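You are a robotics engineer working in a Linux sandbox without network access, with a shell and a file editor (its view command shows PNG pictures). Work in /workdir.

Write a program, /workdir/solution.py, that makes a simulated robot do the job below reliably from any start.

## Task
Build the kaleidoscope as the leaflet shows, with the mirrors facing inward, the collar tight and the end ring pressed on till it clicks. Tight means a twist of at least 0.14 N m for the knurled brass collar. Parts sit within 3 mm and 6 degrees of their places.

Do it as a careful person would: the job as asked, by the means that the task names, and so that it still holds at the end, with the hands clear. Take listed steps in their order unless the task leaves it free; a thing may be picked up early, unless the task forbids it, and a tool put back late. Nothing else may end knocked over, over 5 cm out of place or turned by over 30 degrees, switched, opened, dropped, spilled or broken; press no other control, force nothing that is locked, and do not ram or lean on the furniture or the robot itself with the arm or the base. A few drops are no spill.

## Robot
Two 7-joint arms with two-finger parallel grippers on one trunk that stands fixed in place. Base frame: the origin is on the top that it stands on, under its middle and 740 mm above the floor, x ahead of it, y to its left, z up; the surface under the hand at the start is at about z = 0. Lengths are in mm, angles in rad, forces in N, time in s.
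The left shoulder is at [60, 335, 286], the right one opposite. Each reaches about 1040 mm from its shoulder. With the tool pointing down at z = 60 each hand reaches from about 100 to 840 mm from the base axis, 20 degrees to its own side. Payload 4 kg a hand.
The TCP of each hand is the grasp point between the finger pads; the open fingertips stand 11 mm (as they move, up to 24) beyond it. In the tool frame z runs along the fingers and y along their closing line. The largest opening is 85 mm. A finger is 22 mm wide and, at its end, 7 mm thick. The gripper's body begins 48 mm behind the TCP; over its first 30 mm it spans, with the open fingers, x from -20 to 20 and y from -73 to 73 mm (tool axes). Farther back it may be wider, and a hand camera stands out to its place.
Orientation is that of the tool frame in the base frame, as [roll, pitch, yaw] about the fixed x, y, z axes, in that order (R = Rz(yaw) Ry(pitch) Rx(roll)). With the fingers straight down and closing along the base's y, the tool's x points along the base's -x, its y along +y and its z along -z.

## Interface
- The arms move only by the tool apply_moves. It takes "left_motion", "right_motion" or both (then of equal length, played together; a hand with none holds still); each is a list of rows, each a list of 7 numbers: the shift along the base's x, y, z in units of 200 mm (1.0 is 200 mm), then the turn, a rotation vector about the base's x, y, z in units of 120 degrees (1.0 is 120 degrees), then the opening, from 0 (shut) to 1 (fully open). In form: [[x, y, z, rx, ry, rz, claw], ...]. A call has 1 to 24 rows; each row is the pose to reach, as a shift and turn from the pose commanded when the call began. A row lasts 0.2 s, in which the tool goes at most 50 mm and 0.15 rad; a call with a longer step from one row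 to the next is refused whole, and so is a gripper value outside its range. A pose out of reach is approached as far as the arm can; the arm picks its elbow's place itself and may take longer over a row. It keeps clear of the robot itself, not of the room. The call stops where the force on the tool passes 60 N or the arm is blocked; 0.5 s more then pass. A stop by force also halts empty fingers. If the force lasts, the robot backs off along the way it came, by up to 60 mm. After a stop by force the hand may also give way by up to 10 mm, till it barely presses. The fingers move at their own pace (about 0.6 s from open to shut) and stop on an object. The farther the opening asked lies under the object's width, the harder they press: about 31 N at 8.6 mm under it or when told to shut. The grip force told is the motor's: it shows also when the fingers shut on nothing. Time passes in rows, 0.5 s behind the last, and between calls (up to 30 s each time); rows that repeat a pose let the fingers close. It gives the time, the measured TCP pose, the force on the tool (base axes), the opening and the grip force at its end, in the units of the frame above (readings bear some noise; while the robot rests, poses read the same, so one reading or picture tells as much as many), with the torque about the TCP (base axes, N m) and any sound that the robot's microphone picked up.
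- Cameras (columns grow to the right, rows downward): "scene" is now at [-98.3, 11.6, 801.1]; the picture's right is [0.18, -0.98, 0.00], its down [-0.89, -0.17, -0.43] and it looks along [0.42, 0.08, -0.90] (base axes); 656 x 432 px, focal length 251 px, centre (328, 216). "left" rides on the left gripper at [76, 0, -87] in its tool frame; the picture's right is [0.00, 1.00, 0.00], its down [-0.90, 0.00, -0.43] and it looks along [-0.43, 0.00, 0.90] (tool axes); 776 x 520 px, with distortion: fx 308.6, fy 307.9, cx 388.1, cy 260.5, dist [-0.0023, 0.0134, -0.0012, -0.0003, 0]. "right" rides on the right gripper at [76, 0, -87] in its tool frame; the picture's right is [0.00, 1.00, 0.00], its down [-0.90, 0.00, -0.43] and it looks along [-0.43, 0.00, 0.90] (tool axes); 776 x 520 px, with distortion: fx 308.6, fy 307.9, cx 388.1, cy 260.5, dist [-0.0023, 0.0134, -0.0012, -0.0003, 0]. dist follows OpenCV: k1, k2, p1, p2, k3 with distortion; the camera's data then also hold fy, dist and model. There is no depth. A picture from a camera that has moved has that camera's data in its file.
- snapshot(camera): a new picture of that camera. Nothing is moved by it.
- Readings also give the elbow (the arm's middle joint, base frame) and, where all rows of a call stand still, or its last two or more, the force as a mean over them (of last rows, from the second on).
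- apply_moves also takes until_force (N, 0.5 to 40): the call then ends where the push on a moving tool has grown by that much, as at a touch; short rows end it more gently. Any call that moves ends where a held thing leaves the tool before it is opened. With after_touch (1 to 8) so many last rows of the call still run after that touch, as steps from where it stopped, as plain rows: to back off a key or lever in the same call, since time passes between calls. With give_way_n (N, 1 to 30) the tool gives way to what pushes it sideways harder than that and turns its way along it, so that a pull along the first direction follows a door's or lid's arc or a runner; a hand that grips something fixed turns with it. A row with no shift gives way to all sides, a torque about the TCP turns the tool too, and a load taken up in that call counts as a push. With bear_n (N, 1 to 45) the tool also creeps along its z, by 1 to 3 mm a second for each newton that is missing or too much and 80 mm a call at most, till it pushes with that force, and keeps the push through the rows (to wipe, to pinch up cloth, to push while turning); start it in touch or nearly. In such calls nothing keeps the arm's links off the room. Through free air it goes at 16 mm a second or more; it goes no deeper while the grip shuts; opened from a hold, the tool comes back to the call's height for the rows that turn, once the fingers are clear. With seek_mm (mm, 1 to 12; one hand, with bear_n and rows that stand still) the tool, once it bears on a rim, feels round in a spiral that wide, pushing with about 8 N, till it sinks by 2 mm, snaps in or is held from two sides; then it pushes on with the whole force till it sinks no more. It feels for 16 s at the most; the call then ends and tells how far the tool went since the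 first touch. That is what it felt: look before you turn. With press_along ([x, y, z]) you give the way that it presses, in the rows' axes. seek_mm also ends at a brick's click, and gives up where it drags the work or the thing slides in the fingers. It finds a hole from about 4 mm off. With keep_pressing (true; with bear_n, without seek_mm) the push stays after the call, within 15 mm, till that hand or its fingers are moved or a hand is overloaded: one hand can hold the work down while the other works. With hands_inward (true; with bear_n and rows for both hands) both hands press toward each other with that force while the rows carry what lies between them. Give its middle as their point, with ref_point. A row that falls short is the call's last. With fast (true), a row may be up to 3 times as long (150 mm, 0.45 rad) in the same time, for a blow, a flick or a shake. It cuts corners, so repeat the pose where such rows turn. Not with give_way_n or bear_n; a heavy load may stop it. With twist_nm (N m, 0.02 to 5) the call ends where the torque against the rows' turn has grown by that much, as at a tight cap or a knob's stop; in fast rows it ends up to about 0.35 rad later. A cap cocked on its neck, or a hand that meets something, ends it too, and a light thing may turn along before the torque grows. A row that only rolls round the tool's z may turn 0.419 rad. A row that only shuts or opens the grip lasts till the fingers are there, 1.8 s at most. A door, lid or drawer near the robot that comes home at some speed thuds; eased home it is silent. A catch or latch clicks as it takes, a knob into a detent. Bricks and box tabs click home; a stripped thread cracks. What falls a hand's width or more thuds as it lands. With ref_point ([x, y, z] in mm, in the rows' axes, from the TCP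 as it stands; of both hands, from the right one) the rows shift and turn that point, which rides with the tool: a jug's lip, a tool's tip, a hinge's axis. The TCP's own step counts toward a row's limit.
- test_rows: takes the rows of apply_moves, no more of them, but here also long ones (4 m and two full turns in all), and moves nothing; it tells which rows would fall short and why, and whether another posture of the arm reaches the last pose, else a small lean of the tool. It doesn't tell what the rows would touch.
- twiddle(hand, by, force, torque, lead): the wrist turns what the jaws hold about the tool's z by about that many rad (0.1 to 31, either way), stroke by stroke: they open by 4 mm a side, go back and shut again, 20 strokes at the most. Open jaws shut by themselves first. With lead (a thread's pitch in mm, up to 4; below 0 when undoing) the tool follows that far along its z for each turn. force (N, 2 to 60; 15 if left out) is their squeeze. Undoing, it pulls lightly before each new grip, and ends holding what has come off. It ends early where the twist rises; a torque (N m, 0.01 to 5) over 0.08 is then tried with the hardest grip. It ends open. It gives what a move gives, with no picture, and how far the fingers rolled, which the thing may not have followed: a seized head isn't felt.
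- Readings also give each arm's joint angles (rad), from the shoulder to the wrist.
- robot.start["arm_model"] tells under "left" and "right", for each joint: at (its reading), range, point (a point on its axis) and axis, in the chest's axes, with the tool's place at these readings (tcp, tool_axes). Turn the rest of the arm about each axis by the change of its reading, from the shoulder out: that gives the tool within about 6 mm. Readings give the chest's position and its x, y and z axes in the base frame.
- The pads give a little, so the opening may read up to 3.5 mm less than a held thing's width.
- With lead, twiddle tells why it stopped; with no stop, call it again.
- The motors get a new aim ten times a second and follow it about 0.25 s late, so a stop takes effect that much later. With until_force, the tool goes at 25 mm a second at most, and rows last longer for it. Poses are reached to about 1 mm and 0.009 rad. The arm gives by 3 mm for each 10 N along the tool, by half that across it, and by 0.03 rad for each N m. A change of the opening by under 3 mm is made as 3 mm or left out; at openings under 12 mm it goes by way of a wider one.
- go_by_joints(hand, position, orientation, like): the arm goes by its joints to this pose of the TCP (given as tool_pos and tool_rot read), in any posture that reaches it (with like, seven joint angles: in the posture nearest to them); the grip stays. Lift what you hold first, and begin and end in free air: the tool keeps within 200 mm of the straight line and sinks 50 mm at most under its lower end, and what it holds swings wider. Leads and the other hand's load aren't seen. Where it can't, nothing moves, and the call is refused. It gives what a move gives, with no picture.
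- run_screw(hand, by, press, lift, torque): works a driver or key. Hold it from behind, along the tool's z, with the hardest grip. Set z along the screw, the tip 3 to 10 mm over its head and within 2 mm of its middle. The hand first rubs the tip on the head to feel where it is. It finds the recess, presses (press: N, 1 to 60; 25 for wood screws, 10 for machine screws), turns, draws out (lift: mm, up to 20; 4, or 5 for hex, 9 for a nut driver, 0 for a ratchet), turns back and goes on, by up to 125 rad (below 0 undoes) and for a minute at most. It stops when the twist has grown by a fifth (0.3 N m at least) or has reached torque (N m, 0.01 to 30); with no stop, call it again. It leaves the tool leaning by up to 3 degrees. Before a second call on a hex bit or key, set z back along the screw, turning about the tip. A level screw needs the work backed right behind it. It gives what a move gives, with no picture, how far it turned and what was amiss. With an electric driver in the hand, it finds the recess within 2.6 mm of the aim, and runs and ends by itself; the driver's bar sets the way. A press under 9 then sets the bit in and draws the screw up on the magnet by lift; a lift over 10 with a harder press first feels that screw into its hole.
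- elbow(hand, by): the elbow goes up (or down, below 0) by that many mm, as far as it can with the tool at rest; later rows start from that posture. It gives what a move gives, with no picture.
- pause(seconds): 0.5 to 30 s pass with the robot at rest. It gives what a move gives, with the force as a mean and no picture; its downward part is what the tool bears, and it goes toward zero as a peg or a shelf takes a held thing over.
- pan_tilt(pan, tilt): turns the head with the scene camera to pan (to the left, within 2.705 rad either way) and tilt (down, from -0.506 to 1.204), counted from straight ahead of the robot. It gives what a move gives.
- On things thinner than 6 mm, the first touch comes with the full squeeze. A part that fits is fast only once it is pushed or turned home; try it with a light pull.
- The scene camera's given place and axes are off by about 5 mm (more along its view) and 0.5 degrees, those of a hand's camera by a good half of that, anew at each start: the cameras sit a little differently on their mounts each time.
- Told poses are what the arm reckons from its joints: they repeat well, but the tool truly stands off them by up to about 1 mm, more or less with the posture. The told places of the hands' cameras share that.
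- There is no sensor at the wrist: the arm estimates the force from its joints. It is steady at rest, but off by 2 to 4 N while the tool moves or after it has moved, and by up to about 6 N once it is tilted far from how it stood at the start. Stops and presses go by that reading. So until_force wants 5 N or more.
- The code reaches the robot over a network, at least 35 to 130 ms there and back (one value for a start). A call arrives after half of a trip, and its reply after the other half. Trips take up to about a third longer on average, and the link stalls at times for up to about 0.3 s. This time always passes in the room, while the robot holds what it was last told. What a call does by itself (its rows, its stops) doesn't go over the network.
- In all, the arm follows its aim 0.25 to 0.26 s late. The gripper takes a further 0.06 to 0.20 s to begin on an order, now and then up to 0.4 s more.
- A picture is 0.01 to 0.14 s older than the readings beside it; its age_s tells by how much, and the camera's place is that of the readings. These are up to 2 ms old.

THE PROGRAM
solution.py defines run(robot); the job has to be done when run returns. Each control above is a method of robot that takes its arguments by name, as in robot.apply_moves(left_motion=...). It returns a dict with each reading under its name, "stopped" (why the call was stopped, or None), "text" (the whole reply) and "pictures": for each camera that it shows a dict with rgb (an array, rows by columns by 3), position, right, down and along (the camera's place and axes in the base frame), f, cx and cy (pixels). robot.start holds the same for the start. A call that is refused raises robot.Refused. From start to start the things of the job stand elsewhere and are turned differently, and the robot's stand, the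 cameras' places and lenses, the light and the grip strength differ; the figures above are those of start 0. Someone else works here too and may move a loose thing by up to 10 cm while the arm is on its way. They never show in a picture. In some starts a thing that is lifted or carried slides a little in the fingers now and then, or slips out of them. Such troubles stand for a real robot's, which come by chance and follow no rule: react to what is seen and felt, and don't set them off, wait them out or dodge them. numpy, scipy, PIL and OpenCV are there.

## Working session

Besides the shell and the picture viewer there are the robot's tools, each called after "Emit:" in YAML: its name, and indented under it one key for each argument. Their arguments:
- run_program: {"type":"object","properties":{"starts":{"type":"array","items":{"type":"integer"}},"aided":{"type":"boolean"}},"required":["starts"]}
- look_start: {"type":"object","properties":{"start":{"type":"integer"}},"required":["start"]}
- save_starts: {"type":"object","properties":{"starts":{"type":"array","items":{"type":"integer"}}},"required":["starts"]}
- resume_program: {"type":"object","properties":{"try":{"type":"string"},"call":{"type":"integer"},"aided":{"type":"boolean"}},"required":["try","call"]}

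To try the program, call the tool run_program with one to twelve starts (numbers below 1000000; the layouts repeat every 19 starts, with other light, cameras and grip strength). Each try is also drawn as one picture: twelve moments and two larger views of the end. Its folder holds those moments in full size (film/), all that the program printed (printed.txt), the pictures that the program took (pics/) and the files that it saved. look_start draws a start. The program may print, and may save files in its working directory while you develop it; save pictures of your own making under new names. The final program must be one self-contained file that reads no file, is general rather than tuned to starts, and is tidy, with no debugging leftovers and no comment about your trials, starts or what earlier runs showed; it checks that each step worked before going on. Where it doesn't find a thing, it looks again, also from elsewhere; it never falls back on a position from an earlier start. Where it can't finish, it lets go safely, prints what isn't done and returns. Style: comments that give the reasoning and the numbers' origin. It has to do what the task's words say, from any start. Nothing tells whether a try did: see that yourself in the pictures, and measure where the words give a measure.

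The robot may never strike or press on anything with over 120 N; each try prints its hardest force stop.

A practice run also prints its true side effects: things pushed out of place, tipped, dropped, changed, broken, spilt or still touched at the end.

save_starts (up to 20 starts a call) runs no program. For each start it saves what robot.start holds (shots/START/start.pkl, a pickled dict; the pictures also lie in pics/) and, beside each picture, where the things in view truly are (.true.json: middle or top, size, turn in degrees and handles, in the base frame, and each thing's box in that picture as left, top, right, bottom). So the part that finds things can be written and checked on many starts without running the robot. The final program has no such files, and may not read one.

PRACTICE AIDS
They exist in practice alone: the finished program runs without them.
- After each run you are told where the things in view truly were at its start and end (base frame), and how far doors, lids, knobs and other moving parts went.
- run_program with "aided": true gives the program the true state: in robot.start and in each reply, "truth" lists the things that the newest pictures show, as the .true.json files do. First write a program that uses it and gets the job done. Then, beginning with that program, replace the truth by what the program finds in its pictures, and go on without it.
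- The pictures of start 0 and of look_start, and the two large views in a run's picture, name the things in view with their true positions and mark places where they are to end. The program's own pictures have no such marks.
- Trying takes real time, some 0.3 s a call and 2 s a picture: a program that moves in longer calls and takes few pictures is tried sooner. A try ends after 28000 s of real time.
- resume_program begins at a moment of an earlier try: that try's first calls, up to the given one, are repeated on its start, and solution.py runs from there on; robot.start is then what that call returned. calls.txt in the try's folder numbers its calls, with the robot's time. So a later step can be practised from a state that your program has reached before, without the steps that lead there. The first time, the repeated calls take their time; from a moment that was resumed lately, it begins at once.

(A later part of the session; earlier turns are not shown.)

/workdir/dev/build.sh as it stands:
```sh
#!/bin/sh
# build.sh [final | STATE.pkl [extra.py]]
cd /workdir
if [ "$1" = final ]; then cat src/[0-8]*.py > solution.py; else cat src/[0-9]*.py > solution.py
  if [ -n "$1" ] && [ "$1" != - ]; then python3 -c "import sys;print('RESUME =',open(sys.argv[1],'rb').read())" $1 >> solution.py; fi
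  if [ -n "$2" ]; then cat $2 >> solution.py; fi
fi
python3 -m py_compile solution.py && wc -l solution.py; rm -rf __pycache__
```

```bash
cd /workdir && sed -n 1,330p src/60_job.py
```

```text
# ------------------------------------------------------------------------------------------------------ The job

def grip_point(part, tilt):
    """The point between the pads (tool axes) at which a round part is pinched by a tool tilted so far.

    On a tilted hand it lies towards the 22 mm wide finger's lower corner, so far that the pad still
    reaches half the part's depth under it.
    """
    t = np.radians(tilt)
    x = 11 - part.depth / max(2 * np.sin(t), part.depth / 11)
    return np.array([x, 0, fingertip(part.width) - (part.depth - (11 - x) * np.sin(t)) / np.cos(t)])


def holding(point, place, az, tilt):
    """The tool pose that has `point` (tool axes) at `place`."""
    return place - tool_axes(az, tilt) @ point, az, tilt


def overlook(point, place, az, tilt):
    """From 45 mm ahead and 15 mm above that, the camera sees the barrel's top past what is held."""
    return holding(point, place + 45 * unit(az) + 15 * UP, az, tilt)


class Plan(NamedTuple):
    """How a part is taken to the barrel."""
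    cost: float
    arm: Arm
    tilt: float
    pick: float  # azimuth at the pick
    put: float  # azimuth at the barrel


class Job:
    """The leaflet's steps, each checked before the next."""

    def __init__(self, robot):
        self.rig = Rig(robot)
        self.space = None
        self.arm = None  # the arm at work
        self.stack = RIM, RIM_Z  # outline of the last thing on the barrel, and the height that it counts from
        self.axis = None  # where the latest part was aimed
        self.slots = []  # azimuths of the barrel's empty slots
        self.way_back = None  # where the thing in the hand was taken, and how far it was lifted

    # Finding one's way about

    def find_bench(self):
        """Finds the board in the scene camera's picture, turning the head if need be."""
        picture = self.rig.robot.start["pictures"]["scene"]
        for pan in (0.0, 0.7, -0.7, 1.4, -1.4, None):
            origin, yaw, score = find_board(View(picture))
            # The board's whole outline is worth 1.5, the barrel 0.5; the arms hide some of the outline.
            if score > 1.1:
                self.space = Space(self.rig, origin, yaw)
                return
            if pan is not None:
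                self.rig.call("pan_tilt", pan=pan, tilt=1.1)
                picture = self.rig.call("snapshot", camera="scene")["pictures"]["scene"]
        raise Trouble("the board with the barrel is not in sight")

    @property
    def stack_top(self):
        return self.space.posts["barrel"][3]

    def grow_stack(self, top):
        self.space.posts["barrel"] = (*self.space.posts["barrel"][:3], max(top, self.stack_top))

    def easiest(self, arm, poses_at, opening, at):
        """(strain, azimuth) of the least awkward way to take the poses that `poses_at` gives for an azimuth."""
        return min((self.space.strain(arm, poses_at(az), opening, at, arm is not self.arm), az)
                   for az in self.space.yaw + np.arange(0, 360, 15))

    def look_at(self, target, ahead, left, below, roll=None):
        """A picture of `target` from the easiest side, or from near that roll of the wrist; None if there is none."""
        arm = self.arm
        poses = [viewpoint(target, az, tilt, ahead + below * np.tan(np.radians(tilt)), left, below)
                 for tilt in (0, 12, 24) for az in range(0, 360, 15)]
        costs = [self.space.strain(arm, [pose], arm.opening) + pose[2]
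                 + (0 if roll is None else 0.3 * abs(arm.roll(*pose) - roll)) for pose in poses]
        if np.isinf(min(costs)):
            return None
        try:
            self.space.travel(arm, poses[np.argmin(costs)])
        except NoWay:
            return None
        return arm.look()

    def beside_barrel(self, arm):
        """Whether this arm's foot stands so near the barrel that its shoulder cramps a hand there."""
        return np.linalg.norm((arm.shoulder - self.space.origin)[:2]) < 190

    def take_over(self, arm):
        """Makes this arm the one at work, with the other one well away from the barrel."""
        self.withdraw()
        self.arm, space, other = arm, self.space, self.rig.other(arm)
        if self.beside_barrel(other):
            space.stand_aside(other)
        else:
            space.make_way(arm, [(space.to_base(0, 0, z), az, 0) for z in (180, 290) for az in range(0, 360, 90)], 50)
        if arm.mount is None:
            self.calibrate()

    def withdraw(self):
        """Lifts the working hand clear of all that stands on the board; a far-reaching arm also draws in.

        At 230 mm the fingertips are over the finished barrel (184 mm), at 290 mm well clear of it.
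        """
        arm = self.arm
        if arm:
            out = (arm.place - arm.shoulder) * [1, 1, 0]
            arm.shift(max(0.0, 230 - arm.place[2]) * UP)
            arm.shift(max(0.0, 290 - arm.place[2]) * UP - out * max(0.0, 1 - 520 / np.linalg.norm(out)))

    def calibrate(self):
        """Finds the hand camera's true mount, and the barrel's axis, from views of the barrel's top.

        Views from opposite sides tell the camera's offset, views from two heights its lean.
        """
        arm, space, (edges, z) = self.arm, self.space, self.stack
        arm.opening = 85.0
        side = 110 if arm.roll(*arm.pose) > 0 else -110
        guess, search, views, sightings = space.to_base(0, 0, z), 40, [], []
        # Six views spread over the picture, the heights and the wrist's rolls; the last two are spares.
        for stand in ((50, 0, 220, side), (15, 20, 130, side), (55, -45, 140, 0), (10, 45, 170, 0),
                      (55, -20, 130, -side), (15, 25, 210, -side), (40, 0, 180, 0), (40, 0, 150, side)):
            view = self.look_at(guess + edges[0].height * UP, *stand)
            # The camera's error along its view makes the top look up to 10 mm nearer or farther than it is.
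            seen = view and max((fit_round(view, edges, guess + error * UP, search) for error in (0, -5, 5, -10, 10)),
                                key=lambda seen: seen.quality - 0.3 * abs(seen.growth))
            if seen and seen.quality > 0.6:
                guess, search = np.array([*seen.bottom[:2], z]), 10
                space.origin[:2] = guess[:2]
                views.append(view)
                sightings.append(seen)
            if len(views) == 6:
                break
        if len(views) < 5:
            raise Trouble("the barrel's top could not be made out")
        arm.mount, centre, spread = calibrate(views, sightings, guess)
        if spread > 0.5:  # a pixel at this distance
            raise Trouble("the views of the barrel do not agree")
        space.origin[:2] = centre[:2]
        if edges is RIM:
            slot = slot_direction(views, centre)
            self.slots = [slot, slot + 120, slot + 240]
            # The barrel's hexagonal foot keys it to the board, so its slots also give the board's exact yaw.
            space.yaw += np.clip((slot - space.yaw + 30) % 60 - 30, -3, 3)

    def barrel_axis(self, view):
        """The barrel's axis as this view has it: the arm's own error differs by up to 1 mm between postures."""
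        edges, z = self.stack
        seen = fit_round(view, edges, self.space.to_base(0, 0, z))
        # A circle of the wrong size has partly caught a neighbouring edge; then the calibrated axis is better.
        return seen.bottom * [1, 1, 0] if seen.quality > 0.5 and abs(seen.growth) < 0.4 else self.space.origin

    def attempt(self, step, *arguments):
        """Runs a step, starting over from above the board as long as it only misses."""
        reasons = []
        for _ in range(6):
            try:
                return step(*arguments)
            except Miss as miss:
                reasons.append(str(miss))
                self.arm.shift(max(0.0, 230 - self.arm.place[2]) * UP)
        raise Trouble("; ".join(dict.fromkeys(reasons)))

    # The mirrors

    def plan_mirror(self, arm, y, top, back, slots):
        """How to take the strip at `top` to one of these slots so that its back, now facing `back`, faces out."""
        space, plans = self.space, []
        point = np.array([0, 0, fingertip(3) - MIRROR_GRIP])
        # The fingers must close across the strip, but the hand is free to tilt in its plane.
        for side, tilt in product((90, -90), (0, 20, 30)):
            grasp = holding(point, top, back + side, tilt)
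            cost = space.strain(arm, [grasp, moved(grasp, 140 * UP), self.beside(top, back, back + side)], 25,
                                [("mirror", y), ("rack", y)], arm is not self.arm)
            for slot in slots:
                poses = [holding(point, space.to_base(0, 0, z) + SLOT_RADIUS * unit(slot), slot + side, tilt)
                         for z in np.linspace(MIRROR_SEATED + MIRROR_GRIP, RIM_Z + MIRROR_LENGTH + 26, 3)]
                strain = space.strain(arm, poses, 14, ["barrel"], arm is not self.arm)
                plans.append((Plan(cost + strain + 3 * abs(tilt), arm, tilt, back + side, slot + side), slot))
        return min(plans, key=lambda plan: plan[0].cost)

    @staticmethod
    def beside(top, back, az):
        """A viewpoint along a strip in the rack, far enough to one side to show that side's colour."""
        return viewpoint(top + 30 * unit(back), az, 0, 60, 0, 150)

    def choose_arm(self):
        """Starts with the arm that has the most room for the three strips."""
        space = self.space

        def cost(arm):
            plans = (self.plan_mirror(arm, y, space.to_base(RACK_X, y, MIRROR_TOP), space.yaw, [space.yaw + slot])
                     for y, slot in zip(RACK_YS, (60, 180, 300)))
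            return sum(plan.cost for plan, _ in plans)

        self.take_over(min(self.rig.arms, key=lambda arm: (self.beside_barrel(arm), cost(arm))))

    def take_mirror(self, y):
        """Lifts the strip at rack place y out; returns the plan, its slot and its top in tool axes."""
        arm, space = self.arm, self.space
        guess = space.to_base(RACK_X, y, MIRROR_TOP)
        arm.opening = 25.0
        for back in (space.yaw, space.yaw + 180):
            plan, slot = self.plan_mirror(arm, y, guess, back, self.slots)
            if np.isinf(plan.cost):
                continue
            space.travel(arm, self.beside(guess, back, plan.pick))
            view = arm.look()
            top = find_strip(view, guess, plan.pick, (15, 15))
            if top is not None and shows_blue(view, top, plan.pick, mat_colour(view, space)):
                break
        else:
            raise Miss("no strip with a blue back is within reach in the rack")
        space.posts["mirror", y] = (*space.to_board(top)[:2], MIRROR_HALF, MIRROR_TOP)
        point = np.array([0, 0, fingertip(3) - MIRROR_GRIP])
        grasp = holding(point, top, plan.pick, plan.tilt)
        space.travel(arm, moved(grasp, (MIRROR_GRIP + 5) * UP), [grasp, moved(grasp, 140 * UP)])
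        if arm.feel(grasp[0] - arm.place, 4, 6) and arm.place[2] > grasp[0][2] + 3:
            raise Miss("the fingers met something over the strip")
        arm.settle(point, top, (1.0, 0.7, 1.0))
        arm.grip(0)
        if not 1.5 < arm.width < 4:
            arm.grip(25)
            raise Miss("the fingers did not close on the strip")
        strip = (top - np.linspace(0, MIRROR_LENGTH - 10, 8)[:, None] * UP - arm.place) @ arm.axes * [1, 0, 1]
        arm.hold(np.c_[strip[2:], np.full(6, MIRROR_HALF)])
        self.way_back = arm.pose, 140
        space.posts.pop(("mirror", y), None)
        # Slowly till its foot has left the rack, then up till it hangs over the other strips.
        arm.rows([(z * UP, np.zeros(3)) for z in (5, 11, 18, 26, 35, 55, 85, 120, 150)])
        return plan, slot, strip[0]

    def enter_slot(self, plan, slot, top):
        """Brings the held strip's foot into the slot's mouth, which leaves it about 0.4 mm to each side."""
        arm, space, az, tilt = self.arm, self.space, plan.put, plan.tilt
        foot = top - MIRROR_LENGTH * UP @ tool_axes(az, tilt)
        # Aim and landing are each about 0.2 mm off, so later tries spread out by steps of that play.
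        spread = ((0, 0), (0, 0.3), (0, -0.3), (0.6, 0.1), (-0.6, 0.1), (0, 0.6), (0.6, -0.4), (-0.6, -0.4))
        for along, out in 2 * spread:
            mouth = space.to_base(0, 0, RIM_Z) + SLOT_RADIUS * unit(slot)
            # The strips already in stand 12 mm proud of the rim.
            hover = holding(foot, mouth + 26 * UP, az, tilt)
            space.travel(arm, hover, [moved(hover, (MIRROR_GRIP - MIRROR_LENGTH - 14) * UP)])
            view = arm.look()
            seen = strip_in_hand(view, arm.place, arm.axes, top, plan.tilt)
            if seen is None:
                continue
            # A lean of under a degree may be the picture's error, and the slot's play takes it.
            foot, tilt = seen[0], seen[1] if abs(seen[1] - plan.tilt) > 1 else plan.tilt
            mouth = self.barrel_axis(view) + RIM_Z * UP + (SLOT_AIM + out) * unit(slot) + along * unit(az)
            if abs(tilt - arm.tilt) > 1 or np.linalg.norm((mouth - arm.where(foot))[:2]) > 2:
                arm.go(holding(foot, mouth + 17 * UP, az, tilt))
            arm.level(az, tilt)
            if not arm.feel(mouth + 2.5 * UP - arm.where(foot), 2):
                arm.settle(foot, mouth + 2 * UP, (0.35, 0.18, 0.8))
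                arm.feel(-7 * UP, 0.6)
                if arm.where(foot)[2] < RIM_Z - 3:
                    return
            arm.shift(18 * UP)
        raise Trouble("the strip does not enter its slot")

    def lower_strip(self):
        """Goes down till the fingertips are level with the seated strips' tops; the strip slides the rest by itself."""
        arm = self.arm
        for _ in range(3):
            rest = min(arm.where([x, 0, fingertip(3)])[2] for x in (-11, 11)) - (MIRROR_SEATED + 0.5)
            if rest < 3 or not arm.feel(-rest * UP, 5, 7):
                break
        arm.let_go(14)

    def fit_mirror(self, y):
        """Takes the strip at rack place y into a slot, and checks that it has gone all the way down."""
        arm, space = self.arm, self.space
        plan, slot, top = self.take_mirror(y)
        seated = space.to_base(0, 0, MIRROR_SEATED) + SLOT_AIM * unit(slot)
        try:
            self.enter_slot(plan, slot, top)
            self.lower_strip()
        except Slip:
            # Right over its slot it may have dropped home by itself, which the look below tells.
            if np.linalg.norm((arm.where(top) - seated)[:2]) > 5:
                raise
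            self.lower_strip()
        self.grow_stack(MIRROR_SEATED)
        for _ in range(3):
            arm.shift(30 * UP)
            # From here each mm that it stands too high moves its far end by 0.7 mm in the picture.
            seen = find_strip(arm.look(), seated, plan.put, (12, 2))
            if seen is not None and np.linalg.norm(seen - seated) < 1.6:
                self.slots.remove(slot)
                return
            arm.grip(0)
            arm.feel(seated - 3 * UP - arm.where([0, 0, fingertip(0)]), 2, 8)
        raise Miss("the strip does not sit in its slot")

    # The round parts

    def plan_part(self, part, bottom):
        """The arm, tilt and azimuths for a part. Its tilt holds from pick to put, so that the part stays level."""
        plans, pinch = [], bottom + part.pinch * UP
        landing = self.space.to_base(0, 0, part.landing + part.pinch)
        clear = self.space.to_base(0, 0, max(self.stack_top, part.landing) + part.pinch + SLIDE)
        for arm in sorted(self.rig.arms, key=lambda arm: arm is not self.arm):
            for tilt in range(0, 41, 5):
                # Upright is best, and a change of hands costs a camera's calibration.
                cost = tilt + 15 * (arm is not self.arm)
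                if plans and cost > min(plan.cost for plan in plans):
                    break
                point = grip_point(part, tilt)
                # An arm that could not also lift it to the barrel's height is too far stretched to work well.
                pick = self.easiest(
                    arm, lambda az: [holding(point, pinch + z * UP, az, tilt) for z in (0, HOVER, RIM_Z)],
                    part.width + 16, [part.name, ("post", part.name)])
                put = self.easiest(
                    arm, lambda az: [holding(point, landing, az, tilt), overlook(point, clear, az, tilt)],
                    part.width + 10, ["barrel"])
                plans.append(Plan(cost + pick[0] + put[0], arm, tilt, pick[1], put[1]))
        plan = min(plans, key=lambda plan: plan.cost)
        if np.isinf(plan.cost):
            raise Trouble("neither hand has room to take it")
        return plan

    def search(self, part, near):
        """Looks about for a part that is not where it was thought to be, the nearest places first."""
        space = self.space
```

```bash
cd /workdir && sed -n 331,560p src/60_job.py
```

```text
        self.arm.opening = 85.0
        # From 270 mm up, these eight pictures cover the board and the table round it.
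        places = [space.to_base(x, y, BOARD_TOP) for x in (-70, 60) for y in (-230, -90, 90, 230)]
        places.sort(key=lambda place: np.linalg.norm(place - near))
        for target, roll in [(near, 90), (near, -90)] + [(place, None) for place in places]:
            view = self.look_at(np.array([*target[:2], BOARD_TOP]), 60, 0, 270, roll)
            seen = view and spot(view, part, space)
            if seen:
                return seen.bottom
        raise Trouble("it is nowhere in sight")

    def take_part(self, part):
        """Lifts a round part; returns the plan and the pinched point of its axis in tool axes."""
        space = self.space
        bottom = space.to_base(*space.posts[part.name][:2], space.posts[part.name][3] - part.height)
        for _ in range(6):
            # Off its post, a pane leaves the fingertips no room under it.
            held = part if bottom[2] > BOARD_TOP + 1 else part._replace(depth=min(part.depth, part.pinch))
            plan = self.plan_part(held, bottom)
            if plan.arm is not self.arm:
                self.take_over(plan.arm)
                continue
            arm, point = self.arm, grip_point(held, plan.tilt)
            arm.opening = part.width + 16
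            grasp = holding(point, bottom + part.pinch * UP, plan.pick, plan.tilt)
            space.travel(arm, moved(grasp, HOVER * UP), [grasp])
            # Someone may have moved it meanwhile, so it is only taken where the last look shows it.
            seen = spot(arm.look(), part, space)
            expected, bottom = bottom, seen.bottom if seen else self.search(part, bottom)
            space.note(part, bottom)
            if seen and np.linalg.norm(bottom - expected) < 5:
                break
        else:
            raise Miss("it does not stay where it is seen")
        pinch = bottom + part.pinch * UP
        if arm.feel(pinch - arm.where(point), 5, 6) and arm.where(point)[2] > pinch[2] + 2:
            # Something unknown stands under a fingertip, so the next plan has to turn the fingers away from here.
            for side in (1, -1):
                x, y, z = space.to_board(arm.where([0, side * (arm.opening / 2 + 4), fingertip(arm.opening)]))
                space.posts["touched", part.name, side] = (x, y, 2, z)
            raise Miss("the fingers met something beside it")
        arm.settle(point, pinch, (0.8, 0.6, 0.4))
        arm.grip(0)
        if abs(arm.width - part.width) > 2.5:
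            arm.grip(min(85, part.width + 16))
            raise Miss("the fingers did not close on it")
        rim = bottom + (5 - SLIDE) * UP + (part.width / 2 - 5) * unit(np.arange(0, 360, 45))
        arm.hold(np.c_[(rim - arm.place) @ arm.axes, np.full(len(rim), 5.0)])
        self.way_back = arm.pose, HOVER
        point = (pinch - arm.place) @ arm.axes * [1, 0, 1]
        arm.rows([(z * UP, np.zeros(3)) for z in (6, 20, HOVER)])
        return plan, point

    def land_part(self, part, plan, point):
        """Lowers the held part on to the barrel till it rests there, and lets go."""
        arm, space, az, tilt = self.arm, self.space, plan.put, plan.tilt
        clear = (max(self.stack_top, part.landing) + part.pinch + SLIDE) * UP

        def excess():
            return arm.where(point)[2] - part.pinch - part.landing

        for _ in range(2):
            over = space.origin + clear
            space.travel(arm, overlook(point, over, az, tilt), [holding(point, over, az, tilt)])
            # The frosted pane lies loose by over a millimetre, so the ring is aimed at the barrel itself.
            self.axis = space.origin if part is RING else self.barrel_axis(arm.look())
            arm.go(holding(point, self.axis + clear + 6 * UP, az, tilt))
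            arm.level(az, tilt)
            arm.settle(point, self.axis + clear + 3 * UP, (0.3, 0.3, 1.0))
            # 8 N carry it over a chamfer; the arm gives 2.5 mm before the push is that large.
            if not arm.feel(-(SLIDE - 1) * UP, 2, 8):
                arm.feel(-(excess() + 5.5) * UP, 1, 8)
            # Resting too high, it has caught on a rim or has slid down in the fingers. Feeling round cures
            # the first; the rims that it could not leave that way stand 14 mm or more over its landing.
            if excess() > 2:
                arm.rows([(np.zeros(3), np.zeros(3))] * 2, bear_n=9, seek_mm=3)
            if excess() < 12:
                arm.let_go(part.width + 10)
                return
            arm.shift(25 * UP)
        self.put_back()
        raise Miss("it does not go on to the barrel")

    def lies_in_place(self, part, z, looks):
        """Whether the part's outline shows on the barrel's axis with its bottom at z, in one of so many looks."""
        arm, place = self.arm, self.axis + z * UP
        arm.shift(max(0.0, z + part.height + 35 - arm.place[2]) * UP)
        for roll in (None, 0, 90, -90)[:looks]:
            view = self.look_at(place + part.height * UP, 40, 0, 150, roll)
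            seen = view and fit_round(view, part.seated, place, 4)
            # The parts have up to 1.5 mm of play; a height error of 4 mm shows as 0.7 mm of growth.
            if seen and seen.quality > 0.5 and np.linalg.norm(seen.bottom - place) < 2.2 and seen.growth < 0.9:
                return True
        return False

    def centre_part(self, part):
        """Shuts the fingers to the part's width from two sides, so that it drops home if it sits on a rim."""
        arm, point = self.arm, grip_point(part, 0)
        pinch = self.axis + (part.landing + part.pinch + 0.7) * UP
        _, az = self.easiest(arm, lambda az: [holding(point, pinch, az + d, 0) for d in (-45, 45)], 85, ["barrel"])
        for d in (-45, 45, -45):
            arm.opening = 85.0
            self.space.travel(arm, holding(point, pinch + 40 * UP, az + d, 0))
            if not arm.feel(pinch + 2 * UP - arm.where(point), 4, 6):
                arm.settle(point, pinch, (0.6, 0.3, 0.4))
                arm.grip(part.width + 0.5)
                arm.grip(part.width + 14)
            arm.shift(40 * UP)

    def fit_part(self, part):
        """Takes a round part to the barrel, fastens it if it is one to be fastened, and checks its place."""
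        space, self.axis = self.space, self.space.origin
        try:
            self.land_part(part, *self.take_part(part))
        except Slip:
            # It has fallen straight down: on to the barrel, where it may still go home, or else on to the board.
            below = np.array([*self.arm.place[:2], BOARD_TOP])
            on_post = np.linalg.norm((space.to_board(below) - part.home)[:2]) < POST_RADIUS
            space.note(part, np.array([*below[:2], part.home[2] if on_post else BOARD_TOP]))
            if np.linalg.norm((below - space.origin)[:2]) > 60:
                raise
            for _ in range(2):
                self.centre_part(part)
                if self.lies_in_place(part, part.landing if part in (COLLAR, RING) else part.seat, 2):
                    break
            else:
                space.note(part, self.search(part, below))
                raise
        for remedies in (2, 1, 0):
            if part is COLLAR:
                self.tighten()
            if part is RING:
                self.press_ring()
            self.grow_stack(part.seat + part.height)
            if self.lies_in_place(part, part.seat, 3):
                break
            if not remedies or part in (COLLAR, RING):
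                raise Trouble("it does not lie in its place")
            self.centre_part(part)
        del space.posts[part.name]
        self.stack = part.seated, part.seat

    def tighten(self):
        """Screws the collar down, in strokes over the widest turn that the hand has room for."""
        arm, space = self.arm, self.space
        place = self.axis + (COLLAR.landing + COLLAR.pinch + grip_point(COLLAR, 0)[2]) * UP
        facing = azimuth(place - arm.shoulder) + 180  # the azimuth at which the last joint is at zero
        rolls = np.arange(-140, 141, 10)
        strains = np.array([space.strain(arm, [(place, facing + roll, 0)], 72, ["barrel"]) for roll in rolls])
        # A stroke of up to 150 degrees goes straight forward; a longer one would first roll back.
        gain, first, last = max((rolls[j] - rolls[i] - 3 * strains[i:j + 1].max(), rolls[j], rolls[i])
                                for i in range(len(rolls)) for j in range(i + 3, min(i + 16, len(rolls))))
        if np.isinf(gain):
            raise Trouble("the hand has no room to turn it")
        space.make_way(arm, [(place, facing + roll, 0) for roll in range(last, first + 1, 10)])
        arm.opening = COLLAR.width + 14
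        # After a slip the fingers are no longer round the collar, and have to come from straight above.
        if np.linalg.norm(arm.place - place) > 20:
            space.travel(arm, (place + HOVER * UP, facing + first, 0))
        rolled, stops = 0.0, 0
        while stops < 2:
            # The thread is three turns long.
            if rolled > 5 * 2 * np.pi:
                raise Trouble("it turns without getting tight")
            arm.go((place - min(rolled / (2 * np.pi), 3) * PITCH * UP, facing + first, 0))
            reply = self.rig.call("twiddle", hand=arm.name, by=float(np.radians(first - last)), force=20,
                                  torque=TIGHT, lead=PITCH)
            rolled += max(reply["fingers rolled"], 0.5)
            # One stop may be a knock or noise: it is tight when the next stroke meets the torque at once, too.
            stops = stops + 1 if "torque asked for" in (reply["stopped"] or "") else 0
            if stops == 2 and reply["fingers rolled"] > 0.6:
                stops = 1

    def press_ring(self):
        """Presses the ring home with both fingertips on its top: held by its sides, it would slide in the grip."""
        arm, top = self.arm, self.axis + (RING.landing + RING.height) * UP
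        # Opened by 45 mm, the 7 mm thick fingertips stand on the middle of its face.
        tip = np.array([0, 0, fingertip(45)])
        _, az = self.easiest(arm, lambda az: [holding(tip, top, az, 0)], 45, ["barrel"])
        arm.shift(28 * UP)
        arm.opening = 45.0
        self.space.travel(arm, holding(tip, top + 10 * UP, az, 0))
        arm.level(az, 0)
        arm.settle(tip, top + 5 * UP, (0.6, 0.6, 1.0))
        arm.feel(-11 * UP)
        # Arm and fingers give about 4 mm for each 10 N, so the push grows to 25, 35 and 45 N.
        clicked = any("heard:" in arm.shift(-depth * UP, 1)["text"] for depth in (10, 4, 4))
        arm.shift(15 * UP, 5)
        if not clicked:
            raise Trouble("it does not click")

    # Ending

    def put_back(self):
        """Sets what is in the hand down where it was taken."""
        arm, (pose, lift) = self.arm, self.way_back
        self.withdraw()
        self.space.travel(arm, moved(pose, lift * UP))
        arm.feel(-lift * UP, 5)
        arm.let_go(arm.width + 14)

    def clear_away(self):
        """Leaves the hands empty and clear of the work."""
        if self.arm and len(self.arm.load):
            self.put_back()
        self.withdraw()


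def run(robot):
    job = Job(robot)
    steps = [("finding the board", job.find_bench), ("finding the barrel", job.choose_arm)]
    steps += [(f"mirror {n}", job.fit_mirror, y) for n, y in enumerate(RACK_YS, 1)]
    steps += [(part.name, job.fit_part, part) for part in ROUND_PARTS]
    for n, (name, *step) in enumerate(steps):
        try:
            job.attempt(*step)
        except Exception as trouble:  # a refused call or a failed fit must also end with a safe, empty hand
            print(f"Stopped at {name}: {trouble}. Not done: {', '.join(later[0] for later in steps[n:])}.")
            break
    else:
        print("The kaleidoscope is built.")
    try:
        job.clear_away()
    except Exception as trouble:
        print(f"The hand could not be taken clear: {trouble}.")
```

```bash
cd /workdir && dev/build.sh && cat dev/fake_moved.py && cat dev/summ.py && nproc
```

```text
1658 solution.py
# random displaced parts in the kinematic stand-in
import sys
args=sys.argv[1:]; sys.argv=sys.argv[:1]
src=open('/workdir/dev/fake.py').read().split("if __name__")[0]
exec(src)
n,seed,count=args[0],int(args[1]),int(args[2])
rng=np.random.default_rng(seed)
Job.fit_mirror=lambda s,y:(s.space.posts.pop(('mirror',y)),s.grow_stack(MIRROR_SEATED))
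def spot(v,part,sp):
    R.held=part.width;return S(true(*MOVED.get(part.name,part.home)))
for k in range(count):
    part=ROUND_PARTS[rng.integers(5)]
    while True:
        p=np.array(part.home[:2])+rng.uniform(30,100)*unit(rng.uniform(0,360))[:2]
        others=[(0,0,50)]+[(RACK_X,y,22) for y in RACK_YS]+[(*q.home[:2],q.width/2) for q in ROUND_PARTS if q is not part]+([(*part.home[:2],13)] if part.home[2]>20 else [])
        r=part.width/2
        if all(np.hypot(p[0]-o[0],p[1]-o[1])>o[2]+r+3 for o in others) and BOARD_X[0]+10<p[0]<BOARD_X[1]-10 and BOARD_Y[0]+10<p[1]<BOARD_Y[1]-10: break
    MOVED.clear();MOVED[part.name]=(*p,20)
    b=np.array(B[n]);R=Fake(n);t=time.time();print('start',n,part.name,p,end=' ');run(R)
    print('   t %.0f cpu %.0f'%(R.t,time.time()-t),R.least,'q7 %.0f'%R.q7,' | '.join(l for l in R.log if l.startswith((part.name[:5],'GAP'))),flush=True)
import sys,glob,re
import numpy as np
H={'collar':(80,170),'clear pane':(-20,-115),'chip dish':(-20,-210),'frosted pane':(70,-115),'end ring':(70,-210)}
for d in sorted(sum([glob.glob('/workdir/runs/%s_start*'%a) for a in sys.argv[1:]],[])):
    L=open(d+'/log.txt').read().split('\n');ev=[];tries=[0];step=0;sw=0
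    for l in L:
        if l.startswith('=== step'): step=int(l.split()[2])
        if 'MISS' in l: ev.append('s%d %s'%(step,l[9:40]))
        if l.startswith('Stopped'): ev.append(l)
        m=re.search(r'spot (.*?) (NONE|\[.*q([\d.]+).*board \[(.*)\])',l)
        if m:
            if m[2]=='NONE': ev.append(m[1]+' NONE')
            else:
                p=np.array(m[4].split(),float)
                if np.hypot(*(p[:2]-H[m[1]]))>4: ev.append('%s at %s'%(m[1],p.round()))
                if float(m[3])<.62: ev.append('%s q%s'%(m[1],m[3]))
        m=re.search(r'land_part bottom ([\d.]+) \(landing ([\d.]+)',l)
        if m and abs(float(m[1])-float(m[2]))>2: ev.append('s%d landed %+.1f'%(step,float(m[1])-float(m[2])))
        m=re.search(r'strip_in_hand top \[(.*?)\] -> (None|\(array\(\[(.*?)\]\), (?:np.float64\()?([-\d.]+))',l)
        if m:
            if m[2]=='None': ev.append('s%d strip None'%step)
            else:
                t=np.array(m[1].split(),float);f=np.array(m[3].split(','),float)
                sl=np.linalg.norm(f-t)-122
                if abs(sl)>2.5: ev.append('s%d slid %.0f'%(step,sl))
            tries+= [0]*(step+1-len(tries));tries[step]+=1
        if re.search(r'lies_in_place .* False|centre_part|find_strip NONE|shows_blue False|search ',l): ev.append('s%d %s'%(step,l.strip()[:40]))
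        if 'felt' in l or 'seek' in l: ev.append('s%d SEEK'%step)
        m=re.search(r' sw(-?\d+)',l)
        if m and step>1: sw=max(sw,abs(int(m[1])))
    print(d.split('/')[-1],'tries',tries[2:],'sw',sw,'|',' ; '.join(ev))
2
```

Emit:
run_program:
  starts: [74,90,91,93,97,104,79,80,81,82,83,84]

```text
start 74: the program ran to its end; ended at 447 s after 217 calls; force stops 0; side effects: none; picture: runs/037_start74/film.png
truly, at the start (base frame, mm): mirror strip middle [165.0, -65.0, 81.0], turned -90.0 degrees; mirror strip middle [165.0, -130.0, 81.0], turned -90.0 degrees; mirror strip middle [165.0, -195.0, 81.0], turned -90.0 degrees; frosted round pane middle [260.0, -415.0, 40.0], turned 0.0 degrees; knurled brass collar middle [270.0, -130.0, 35.0], turned 0.0 degrees; red end ring middle [260.0, -510.0, 32.0], turned 0.0 degrees; kaleidoscope leaflet middle [460.0, -415.0, 133.0], turned -92.0 degrees; kaleidoscope barrel middle [190.0, -300.0, 81.0], turned -90.0 degrees; kaleidoscope work board middle [225.0, -300.0, 24.0], turned -90.0 degrees
truly, at the end (base frame, mm): mirror strip middle [179.0, -301.0, 93.0], turned 89.0 degrees; mirror strip middle [196.0, -310.0, 93.0], turned -150.0 degrees; mirror strip middle [196.0, -290.0, 93.0], turned -29.0 degrees; clear round pane middle [190.0, -300.0, 159.0], turned 13.0 degrees; glass chip dish middle [191.0, -300.0, 169.0], turned -30.0 degrees; frosted round pane middle [190.0, -300.0, 177.0], turned 123.0 degrees; knurled brass collar middle [190.0, -300.0, 150.0], turned 180.0 degrees; red end ring middle [190.0, -300.0, 172.0], turned 76.0 degrees; kaleidoscope barrel middle [190.0, -300.0, 81.0], turned -90.0 degrees; kaleidoscope work board middle [225.0, -300.0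, 24.0], turned -90.0 degrees; kaleidoscope leaflet middle [460.0, -415.0, 133.0], turned -92.0 degrees; checked cloth middle [293.0, 225.0, 21.0], its own corners [[407.0, 249.0, 1.0], [330.0, 149.0, 1.0], [250.0, 213.0, 31.0], [277.0, 357.0, 1.0]], 27% lying open
The kaleidoscope is built.

start 90: the program ran to its end; ended at 467 s after 222 calls; force stops 0; side effects: none; picture: runs/037_start90/film.png
truly, at the start (base frame, mm): mirror strip middle [165.0, -65.0, 81.0], turned -90.0 degrees; mirror strip middle [165.0, -130.0, 81.0], turned -90.0 degrees; mirror strip middle [165.0, -195.0, 81.0], turned -90.0 degrees; clear round pane middle [170.0, -415.0, 40.0], turned 0.0 degrees; glass chip dish middle [170.0, -510.0, 28.0], turned 0.0 degrees; frosted round pane middle [260.0, -415.0, 40.0], turned 0.0 degrees; knurled brass collar middle [270.0, -130.0, 35.0], turned 0.0 degrees; red end ring middle [260.0, -510.0, 32.0], turned 0.0 degrees; kaleidoscope leaflet middle [475.0, -394.0, 133.0], turned -80.0 degrees; kaleidoscope barrel middle [190.0, -300.0, 81.0], turned -90.0 degrees; kaleidoscope work board middle [225.0, -300.0, 24.0], turned -90.0 degrees
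truly, at the end (base frame, mm): mirror strip middle [179.0, -300.0, 93.0], turned 91.0 degrees; mirror strip middle [196.0, -310.0, 93.0], turned -149.0 degrees; mirror strip middle [195.0, -290.0, 93.0], turned -29.0 degrees; clear round pane middle [190.0, -300.0, 159.0], turned 12.0 degrees; glass chip dish middle [190.0, -299.0, 169.0], turned -30.0 degrees; frosted round pane middle [190.0, -299.0, 177.0], turned 122.0 degrees; knurled brass collar middle [190.0, -300.0, 150.0], turned -179.0 degrees; red end ring middle [190.0, -300.0, 172.0], turned 75.0 degrees; kaleidoscope barrel middle [190.0, -300.0, 81.0], turned -89.0 degrees; kaleidoscope work board middle [225.0, -300.0, 24.0], turned -90.0 degrees; kaleidoscope leaflet middle [475.0, -394.0, 133.0], turned -80.0 degrees; checked cloth middle [293.0, 225.0, 21.0], its own corners [[407.0, 249.0, 1.0], [330.0, 149.0, 1.0], [250.0, 213.0, 31.0], [277.0, 357.0, 1.0]], 27% lying open
The kaleidoscope is built.

start 91: the program ran to its end; ended at 471 s after 214 calls; force stops 0; side effects: none; picture: runs/037_start91/film.png
truly, at the start (base frame, mm): mirror strip middle [165.0, -65.0, 81.0], turned -90.0 degrees; mirror strip middle [165.0, -130.0, 81.0], turned -90.0 degrees; mirror strip middle [165.0, -195.0, 81.0], turned -90.0 degrees; frosted round pane middle [260.0, -415.0, 40.0], turned 0.0 degrees; knurled brass collar middle [270.0, -130.0, 35.0], turned 0.0 degrees; red end ring middle [260.0, -510.0, 32.0], turned 0.0 degrees; kaleidoscope leaflet middle [487.0, -376.0, 133.0], turned -91.0 degrees; kaleidoscope barrel middle [190.0, -300.0, 81.0], turned -90.0 degrees
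truly, at the end (base frame, mm): mirror strip middle [179.0, -300.0, 93.0], turned 90.0 degrees; mirror strip middle [196.0, -309.0, 93.0], turned -150.0 degrees; mirror strip middle [196.0, -290.0, 93.0], turned -30.0 degrees; clear round pane middle [191.0, -300.0, 159.0], turned 43.0 degrees; glass chip dish middle [190.0, -300.0, 169.0], turned 25.0 degrees; frosted round pane middle [190.0, -300.0, 177.0], turned 122.0 degrees; knurled brass collar middle [190.0, -300.0, 150.0], turned 177.0 degrees; red end ring middle [190.0, -300.0, 172.0], turned 73.0 degrees; kaleidoscope barrel middle [190.0, -300.0, 81.0], turned -90.0 degrees; kaleidoscope work board middle [225.0, -300.0, 24.0], turned -90.0 degrees; kaleidoscope leaflet middle [487.0, -376.0, 133.0], turned -91.0 degrees; checked cloth middle [293.0, 225.0, 21.0], its own corners [[407.0, 249.0, 1.0], [330.0, 149.0, 1.0], [250.0, 213.0, 31.0], [277.0, 357.0, 1.0]], 27% lying open
The kaleidoscope is built.

start 93: the program ran to its end; ended at 492 s after 236 calls; force stops 0; side effects: none; picture: runs/037_start93/film.png
truly, at the start (base frame, mm): mirror strip middle [165.0, -65.0, 81.0], turned -90.0 degrees; mirror strip middle [165.0, -130.0, 81.0], turned -90.0 degrees; mirror strip middle [165.0, -195.0, 81.0], turned -90.0 degrees; clear round pane middle [170.0, -415.0, 40.0], turned 0.0 degrees; glass chip dish middle [170.0, -510.0, 28.0], turned 0.0 degrees; frosted round pane middle [260.0, -415.0, 40.0], turned 0.0 degrees; knurled brass collar middle [270.0, -130.0, 35.0], turned 0.0 degrees; red end ring middle [260.0, -510.0, 32.0], turned 0.0 degrees; kaleidoscope leaflet middle [460.0, -415.0, 133.0], turned -92.0 degrees; kaleidoscope barrel middle [190.0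, -300.0, 81.0], turned -90.0 degrees
truly, at the end (base frame, mm): mirror strip middle [178.0, -300.0, 93.0], turned 91.0 degrees; mirror strip middle [195.0, -310.0, 93.0], turned -148.0 degrees; mirror strip middle [195.0, -290.0, 93.0], turned -29.0 degrees; clear round pane middle [190.0, -300.0, 159.0], turned 44.0 degrees; glass chip dish middle [190.0, -300.0, 169.0], turned 45.0 degrees; frosted round pane middle [191.0, -300.0, 177.0], turned -48.0 degrees; knurled brass collar middle [190.0, -300.0, 150.0], turned -180.0 degrees; red end ring middle [190.0, -300.0, 172.0], turned 45.0 degrees; kaleidoscope barrel middle [190.0, -300.0, 81.0], turned -89.0 degrees; kaleidoscope work board middle [225.0, -300.0, 24.0], turned -90.0 degrees; checked cloth middle [293.0, 225.0, 21.0], its own corners [[407.0, 249.0, 1.0], [330.0, 149.0, 1.0], [250.0, 213.0, 31.0], [277.0, 357.0, 1.0]], 27% lying open; kaleidoscope leaflet middle [460.0, -415.0, 133.0], turned -92.0 degrees
The kaleidoscope is built.

start 97: the program ran to its end; ended at 462 s after 221 calls; force stops 0; side effects: none; picture: runs/037_start97/film.png
truly, at the start (base frame, mm): mirror strip middle [165.0, -65.0, 81.0], turned -90.0 degrees; mirror strip middle [165.0, -130.0, 81.0], turned -90.0 degrees; mirror strip middle [165.0, -195.0, 81.0], turned -90.0 degrees; frosted round pane middle [260.0, -415.0, 40.0], turned 0.0 degrees; knurled brass collar middle [270.0, -130.0, 35.0], turned 0.0 degrees; red end ring middle [260.0, -510.0, 32.0], turned 0.0 degrees; kaleidoscope leaflet middle [483.0, -409.0, 133.0], turned -94.0 degrees; kaleidoscope barrel middle [190.0, -300.0, 81.0], turned -90.0 degrees; kaleidoscope work board middle [225.0, -300.0, 24.0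], turned -90.0 degrees
truly, at the end (base frame, mm): mirror strip middle [179.0, -301.0, 93.0], turned 91.0 degrees; mirror strip middle [196.0, -310.0, 93.0], turned -149.0 degrees; mirror strip middle [195.0, -290.0, 93.0], turned -30.0 degrees; clear round pane middle [190.0, -300.0, 159.0], turned 13.0 degrees; glass chip dish middle [190.0, -300.0, 169.0], turned -31.0 degrees; frosted round pane middle [190.0, -300.0, 177.0], turned 125.0 degrees; knurled brass collar middle [190.0, -300.0, 150.0], turned 180.0 degrees; red end ring middle [190.0, -300.0, 172.0], turned 75.0 degrees; kaleidoscope barrel middle [190.0, -300.0, 81.0], turned -89.0 degrees; kaleidoscope work board middle [225.0, -300.0, 24.0], turned -90.0 degrees; kaleidoscope leaflet middle [483.0, -409.0, 133.0], turned -94.0 degrees; checked cloth middle [293.0, 225.0, 21.0], its own corners [[407.0, 249.0, 1.0], [330.0, 149.0, 1.0], [250.0, 213.0, 31.0], [277.0, 357.0, 1.0]], 27% lying open
The kaleidoscope is built.

start 104: the program ran to its end; ended at 501 s after 243 calls; force stops 0; side effects: none; picture: runs/037_start104/film.png
truly, at the start (base frame, mm): mirror strip middle [165.0, -65.0, 81.0], turned -90.0 degrees; mirror strip middle [165.0, -130.0, 81.0], turned -90.0 degrees; mirror strip middle [165.0, -195.0, 81.0], turned -90.0 degrees; frosted round pane middle [260.0, -415.0, 40.0], turned 0.0 degrees; knurled brass collar middle [270.0, -130.0, 35.0], turned 0.0 degrees; red end ring middle [260.0, -510.0, 32.0], turned 0.0 degrees; kaleidoscope leaflet middle [469.0, -410.0, 133.0], turned -91.0 degrees; kaleidoscope barrel middle [190.0, -300.0, 81.0], turned -90.0 degrees; kaleidoscope work board middle [225.0, -300.0, 24.0], turned -90.0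 degrees
truly, at the end (base frame, mm): mirror strip middle [179.0, -300.0, 93.0], turned 91.0 degrees; mirror strip middle [196.0, -310.0, 93.0], turned -149.0 degrees; mirror strip middle [195.0, -290.0, 93.0], turned -30.0 degrees; clear round pane middle [190.0, -300.0, 159.0], turned 42.0 degrees; glass chip dish middle [190.0, -300.0, 169.0], turned 46.0 degrees; frosted round pane middle [191.0, -301.0, 177.0], turned -47.0 degrees; knurled brass collar middle [190.0, -300.0, 150.0], turned -163.0 degrees; red end ring middle [190.0, -300.0, 172.0], turned 45.0 degrees; kaleidoscope barrel middle [190.0, -300.0, 81.0], turned -89.0 degrees; kaleidoscope work board middle [225.0, -300.0, 24.0], turned -90.0 degrees; checked cloth middle [293.0, 225.0, 21.0], its own corners [[407.0, 249.0, 1.0], [330.0, 149.0, 1.0], [250.0, 213.0, 31.0], [277.0, 357.0, 1.0]], 27% lying open; kaleidoscope leaflet middle [469.0, -410.0, 133.0], turned -91.0 degrees
!!! MISS #97 it slipped out of the fingers
The kaleidoscope is built.

start 79: the program ran to its end; ended at 371 s after 186 calls; force stops 0; side effects: none; picture: runs/037_start79/film.png
truly, at the start (base frame, mm): mirror strip middle [424.0, 403.0, 81.0], turned -135.0 degrees; mirror strip middle [378.0, 357.0, 81.0], turned -135.0 degrees; mirror strip middle [332.0, 311.0, 81.0], turned -135.0 degrees; clear round pane middle [180.0, 152.0, 40.0], turned -45.0 degrees; glass chip dish middle [113.0, 85.0, 28.0], turned -45.0 degrees; frosted round pane middle [244.0, 88.0, 40.0], turned -45.0 degrees; knurled brass collar middle [453.0, 283.0, 35.0], turned -45.0 degrees; red end ring middle [177.0, 21.0, 32.0], turned -45.0 degrees; kaleidoscope barrel middle [276.0, 219.0, 81.0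], turned -135.0 degrees; kaleidoscope leaflet middle [503.0, 54.0, 133.0], turned -130.0 degrees; kaleidoscope work board middle [301.0, 194.0, 24.0], turned -135.0 degrees
truly, at the end (base frame, mm): clear round pane middle [276.0, 219.0, 159.0], turned 46.0 degrees; glass chip dish middle [276.0, 220.0, 169.0], turned 15.0 degrees; frosted round pane middle [275.0, 220.0, 177.0], turned -16.0 degrees; knurled brass collar middle [276.0, 219.0, 150.0], turned -74.0 degrees; red end ring middle [276.0, 219.0, 172.0], turned 0.0 degrees; kaleidoscope barrel middle [276.0, 219.0, 81.0], turned -134.0 degrees; kaleidoscope work board middle [300.0, 195.0, 24.0], turned -135.0 degrees; kaleidoscope leaflet middle [503.0, 54.0, 133.0], turned -130.0 degrees
The kaleidoscope is built.

start 80: the program ran to its end; ended at 437 s after 215 calls; force stops 0; side effects: none; picture: runs/037_start80/film.png
truly, at the start (base frame, mm): mirror strip middle [424.0, 403.0, 81.0], turned -135.0 degrees; mirror strip middle [378.0, 357.0, 81.0], turned -135.0 degrees; mirror strip middle [332.0, 311.0, 81.0], turned -135.0 degrees; clear round pane middle [180.0, 152.0, 40.0], turned -45.0 degrees; glass chip dish middle [113.0, 85.0, 28.0], turned -45.0 degrees; frosted round pane middle [244.0, 88.0, 40.0], turned -45.0 degrees; knurled brass collar middle [453.0, 283.0, 35.0], turned -45.0 degrees; red end ring middle [177.0, 21.0, 32.0], turned -45.0 degrees; kaleidoscope leaflet middle [546.0, 98.0, 133.0], turned -130.0 degrees; checked cloth middle [720.0, 518.0, 21.0], its own corners [[818.0, 454.0, 1.0], [692.0, 438.0, 1.0], [681.0, 539.0, 31.0], [802.0, 622.0, 1.0]], 27% lying open
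truly, at the end (base frame, mm): mirror strip middle [273.0, 208.0, 93.0], turned 166.0 degrees; clear round pane middle [275.0, 219.0, 159.0], turned 48.0 degrees; glass chip dish middle [275.0, 219.0, 169.0], turned 14.0 degrees; frosted round pane middle [275.0, 220.0, 177.0], turned -17.0 degrees; knurled brass collar middle [276.0, 219.0, 150.0], turned -73.0 degrees; red end ring middle [276.0, 219.0, 172.0], turned -16.0 degrees; kaleidoscope barrel middle [276.0, 219.0, 81.0], turned -134.0 degrees; kaleidoscope work board middle [300.0, 195.0, 24.0], turned -135.0 degrees; kaleidoscope leaflet middle [546.0, 98.0, 133.0], turned -130.0 degrees
The kaleidoscope is built.

start 81: the program ran to its end; ended at 411 s after 217 calls; force stops 0; side effects: none; picture: runs/037_start81/film.png
truly, at the start (base frame, mm): mirror strip middle [424.0, 474.0, 81.0], turned -135.0 degrees; mirror strip middle [378.0, 428.0, 81.0], turned -135.0 degrees; mirror strip middle [332.0, 382.0, 81.0], turned -135.0 degrees; clear round pane middle [180.0, 223.0, 40.0], turned -45.0 degrees; glass chip dish middle [113.0, 156.0, 28.0], turned -45.0 degrees; frosted round pane middle [244.0, 159.0, 40.0], turned -45.0 degrees; knurled brass collar middle [453.0, 354.0, 35.0], turned -45.0 degrees; red end ring middle [177.0, 92.0, 32.0], turned -45.0 degrees; kaleidoscope leaflet middle [440.0, 55.0, 133.0], turned -144.0 degrees; kaleidoscope barrel middle [276.0, 290.0, 81.0], turned -135.0 degrees
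truly, at the end (base frame, mm): glass chip dish middle [276.0, 289.0, 169.0], turned 60.0 degrees; frosted round pane middle [276.0, 289.0, 177.0], turned 3.0 degrees; knurled brass collar middle [276.0, 290.0, 150.0], turned -55.0 degrees; red end ring middle [276.0, 290.0, 172.0], turned 15.0 degrees; kaleidoscope barrel middle [276.0, 290.0, 81.0], turned -134.0 degrees; kaleidoscope work board middle [301.0, 265.0, 24.0], turned -135.0 degrees; kaleidoscope leaflet middle [440.0, 55.0, 133.0], turned -144.0 degrees
The kaleidoscope is built.

start 82: the program ran to its end; ended at 397 s after 191 calls; force stops 0; side effects: none; picture: runs/037_start82/film.png
truly, at the start (base frame, mm): mirror strip middle [424.0, 474.0, 81.0], turned -135.0 degrees; mirror strip middle [378.0, 428.0, 81.0], turned -135.0 degrees; mirror strip middle [332.0, 382.0, 81.0], turned -135.0 degrees; clear round pane middle [180.0, 223.0, 40.0], turned -45.0 degrees; glass chip dish middle [113.0, 156.0, 28.0], turned -45.0 degrees; frosted round pane middle [244.0, 159.0, 40.0], turned -45.0 degrees; knurled brass collar middle [453.0, 354.0, 35.0], turned -45.0 degrees; red end ring middle [177.0, 92.0, 32.0], turned -45.0 degrees; kaleidoscope leaflet middle [462.0, 68.0, 133.0], turned -130.0 degrees; kaleidoscope barrel middle [276.0, 290.0, 81.0], turned -135.0 degrees; checked cloth middle [720.0, 589.0, 21.0], its own corners [[818.0, 524.0, 1.0], [692.0, 509.0, 1.0], [681.0, 610.0, 31.0], [802.0, 693.0, 1.0]], 27% lying open
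truly, at the end (base frame, mm): clear round pane middle [276.0, 290.0, 159.0], turned 88.0 degrees; glass chip dish middle [275.0, 290.0, 169.0], turned 61.0 degrees; frosted round pane middle [276.0, 289.0, 177.0], turned 0.0 degrees; knurled brass collar middle [276.0, 290.0, 150.0], turned -59.0 degrees; red end ring middle [276.0, 290.0, 172.0], turned 15.0 degrees; kaleidoscope barrel middle [276.0, 290.0, 81.0], turned -134.0 degrees; kaleidoscope work board middle [301.0, 265.0, 24.0], turned -135.0 degrees; kaleidoscope leaflet middle [462.0, 68.0, 133.0], turned -130.0 degrees
The kaleidoscope is built.

start 83: the program ran to its end; ended at 388 s after 190 calls; force stops 0; side effects: none; picture: runs/037_start83/film.png
truly, at the start (base frame, mm): mirror strip middle [424.0, 403.0, 81.0], turned -135.0 degrees; mirror strip middle [378.0, 357.0, 81.0], turned -135.0 degrees; mirror strip middle [332.0, 311.0, 81.0], turned -135.0 degrees; clear round pane middle [180.0, 152.0, 40.0], turned -45.0 degrees; glass chip dish middle [113.0, 85.0, 28.0], turned -45.0 degrees; frosted round pane middle [244.0, 88.0, 40.0], turned -45.0 degrees; knurled brass collar middle [453.0, 283.0, 35.0], turned -45.0 degrees; red end ring middle [177.0, 21.0, 32.0], turned -45.0 degrees; kaleidoscope leaflet middle [470.0, 24.0, 133.0], turned -141.0 degrees
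truly, at the end (base frame, mm): mirror strip middle [273.0, 208.0, 93.0], turned 165.0 degrees; glass chip dish middle [276.0, 219.0, 169.0], turned 15.0 degrees; frosted round pane middle [276.0, 218.0, 177.0], turned -17.0 degrees; knurled brass collar middle [276.0, 219.0, 150.0], turned -32.0 degrees; red end ring middle [276.0, 219.0, 172.0], turned 0.0 degrees; kaleidoscope barrel middle [276.0, 219.0, 81.0], turned -135.0 degrees; kaleidoscope work board middle [301.0, 194.0, 24.0], turned -135.0 degrees; kaleidoscope leaflet middle [470.0, 24.0, 133.0], turned -141.0 degrees
The kaleidoscope is built.

start 84: the program ran to its end; ended at 371 s after 182 calls; force stops 0; side effects: none; picture: runs/037_start84/film.png
truly, at the start (base frame, mm): mirror strip middle [424.0, 474.0, 81.0], turned -135.0 degrees; mirror strip middle [378.0, 428.0, 81.0], turned -135.0 degrees; mirror strip middle [332.0, 382.0, 81.0], turned -135.0 degrees; clear round pane middle [180.0, 223.0, 40.0], turned -45.0 degrees; glass chip dish middle [113.0, 156.0, 28.0], turned -45.0 degrees; frosted round pane middle [244.0, 159.0, 40.0], turned -45.0 degrees; knurled brass collar middle [452.0, 354.0, 35.0], turned -45.0 degrees; red end ring middle [177.0, 92.0, 32.0], turned -45.0 degrees; kaleidoscope leaflet middle [393.0, 52.0, 133.0], turned -134.0 degrees; kaleidoscope barrel middle [276.0, 290.0, 81.0], turned -135.0 degrees; kaleidoscope work board middle [300.0, 265.0, 24.0], turned -135.0 degrees
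truly, at the end (base frame, mm): glass chip dish middle [276.0, 289.0, 169.0], turned 60.0 degrees; frosted round pane middle [277.0, 289.0, 177.0], turned 2.0 degrees; knurled brass collar middle [276.0, 290.0, 150.0], turned -59.0 degrees; red end ring middle [276.0, 290.0, 172.0], turned 15.0 degrees; kaleidoscope leaflet middle [393.0, 52.0, 133.0], turned -134.0 degrees; kaleidoscope barrel middle [276.0, 290.0, 81.0], turned -135.0 degrees; kaleidoscope work board middle [300.0, 265.0, 24.0], turned -135.0 degrees
The kaleidoscope is built.
```

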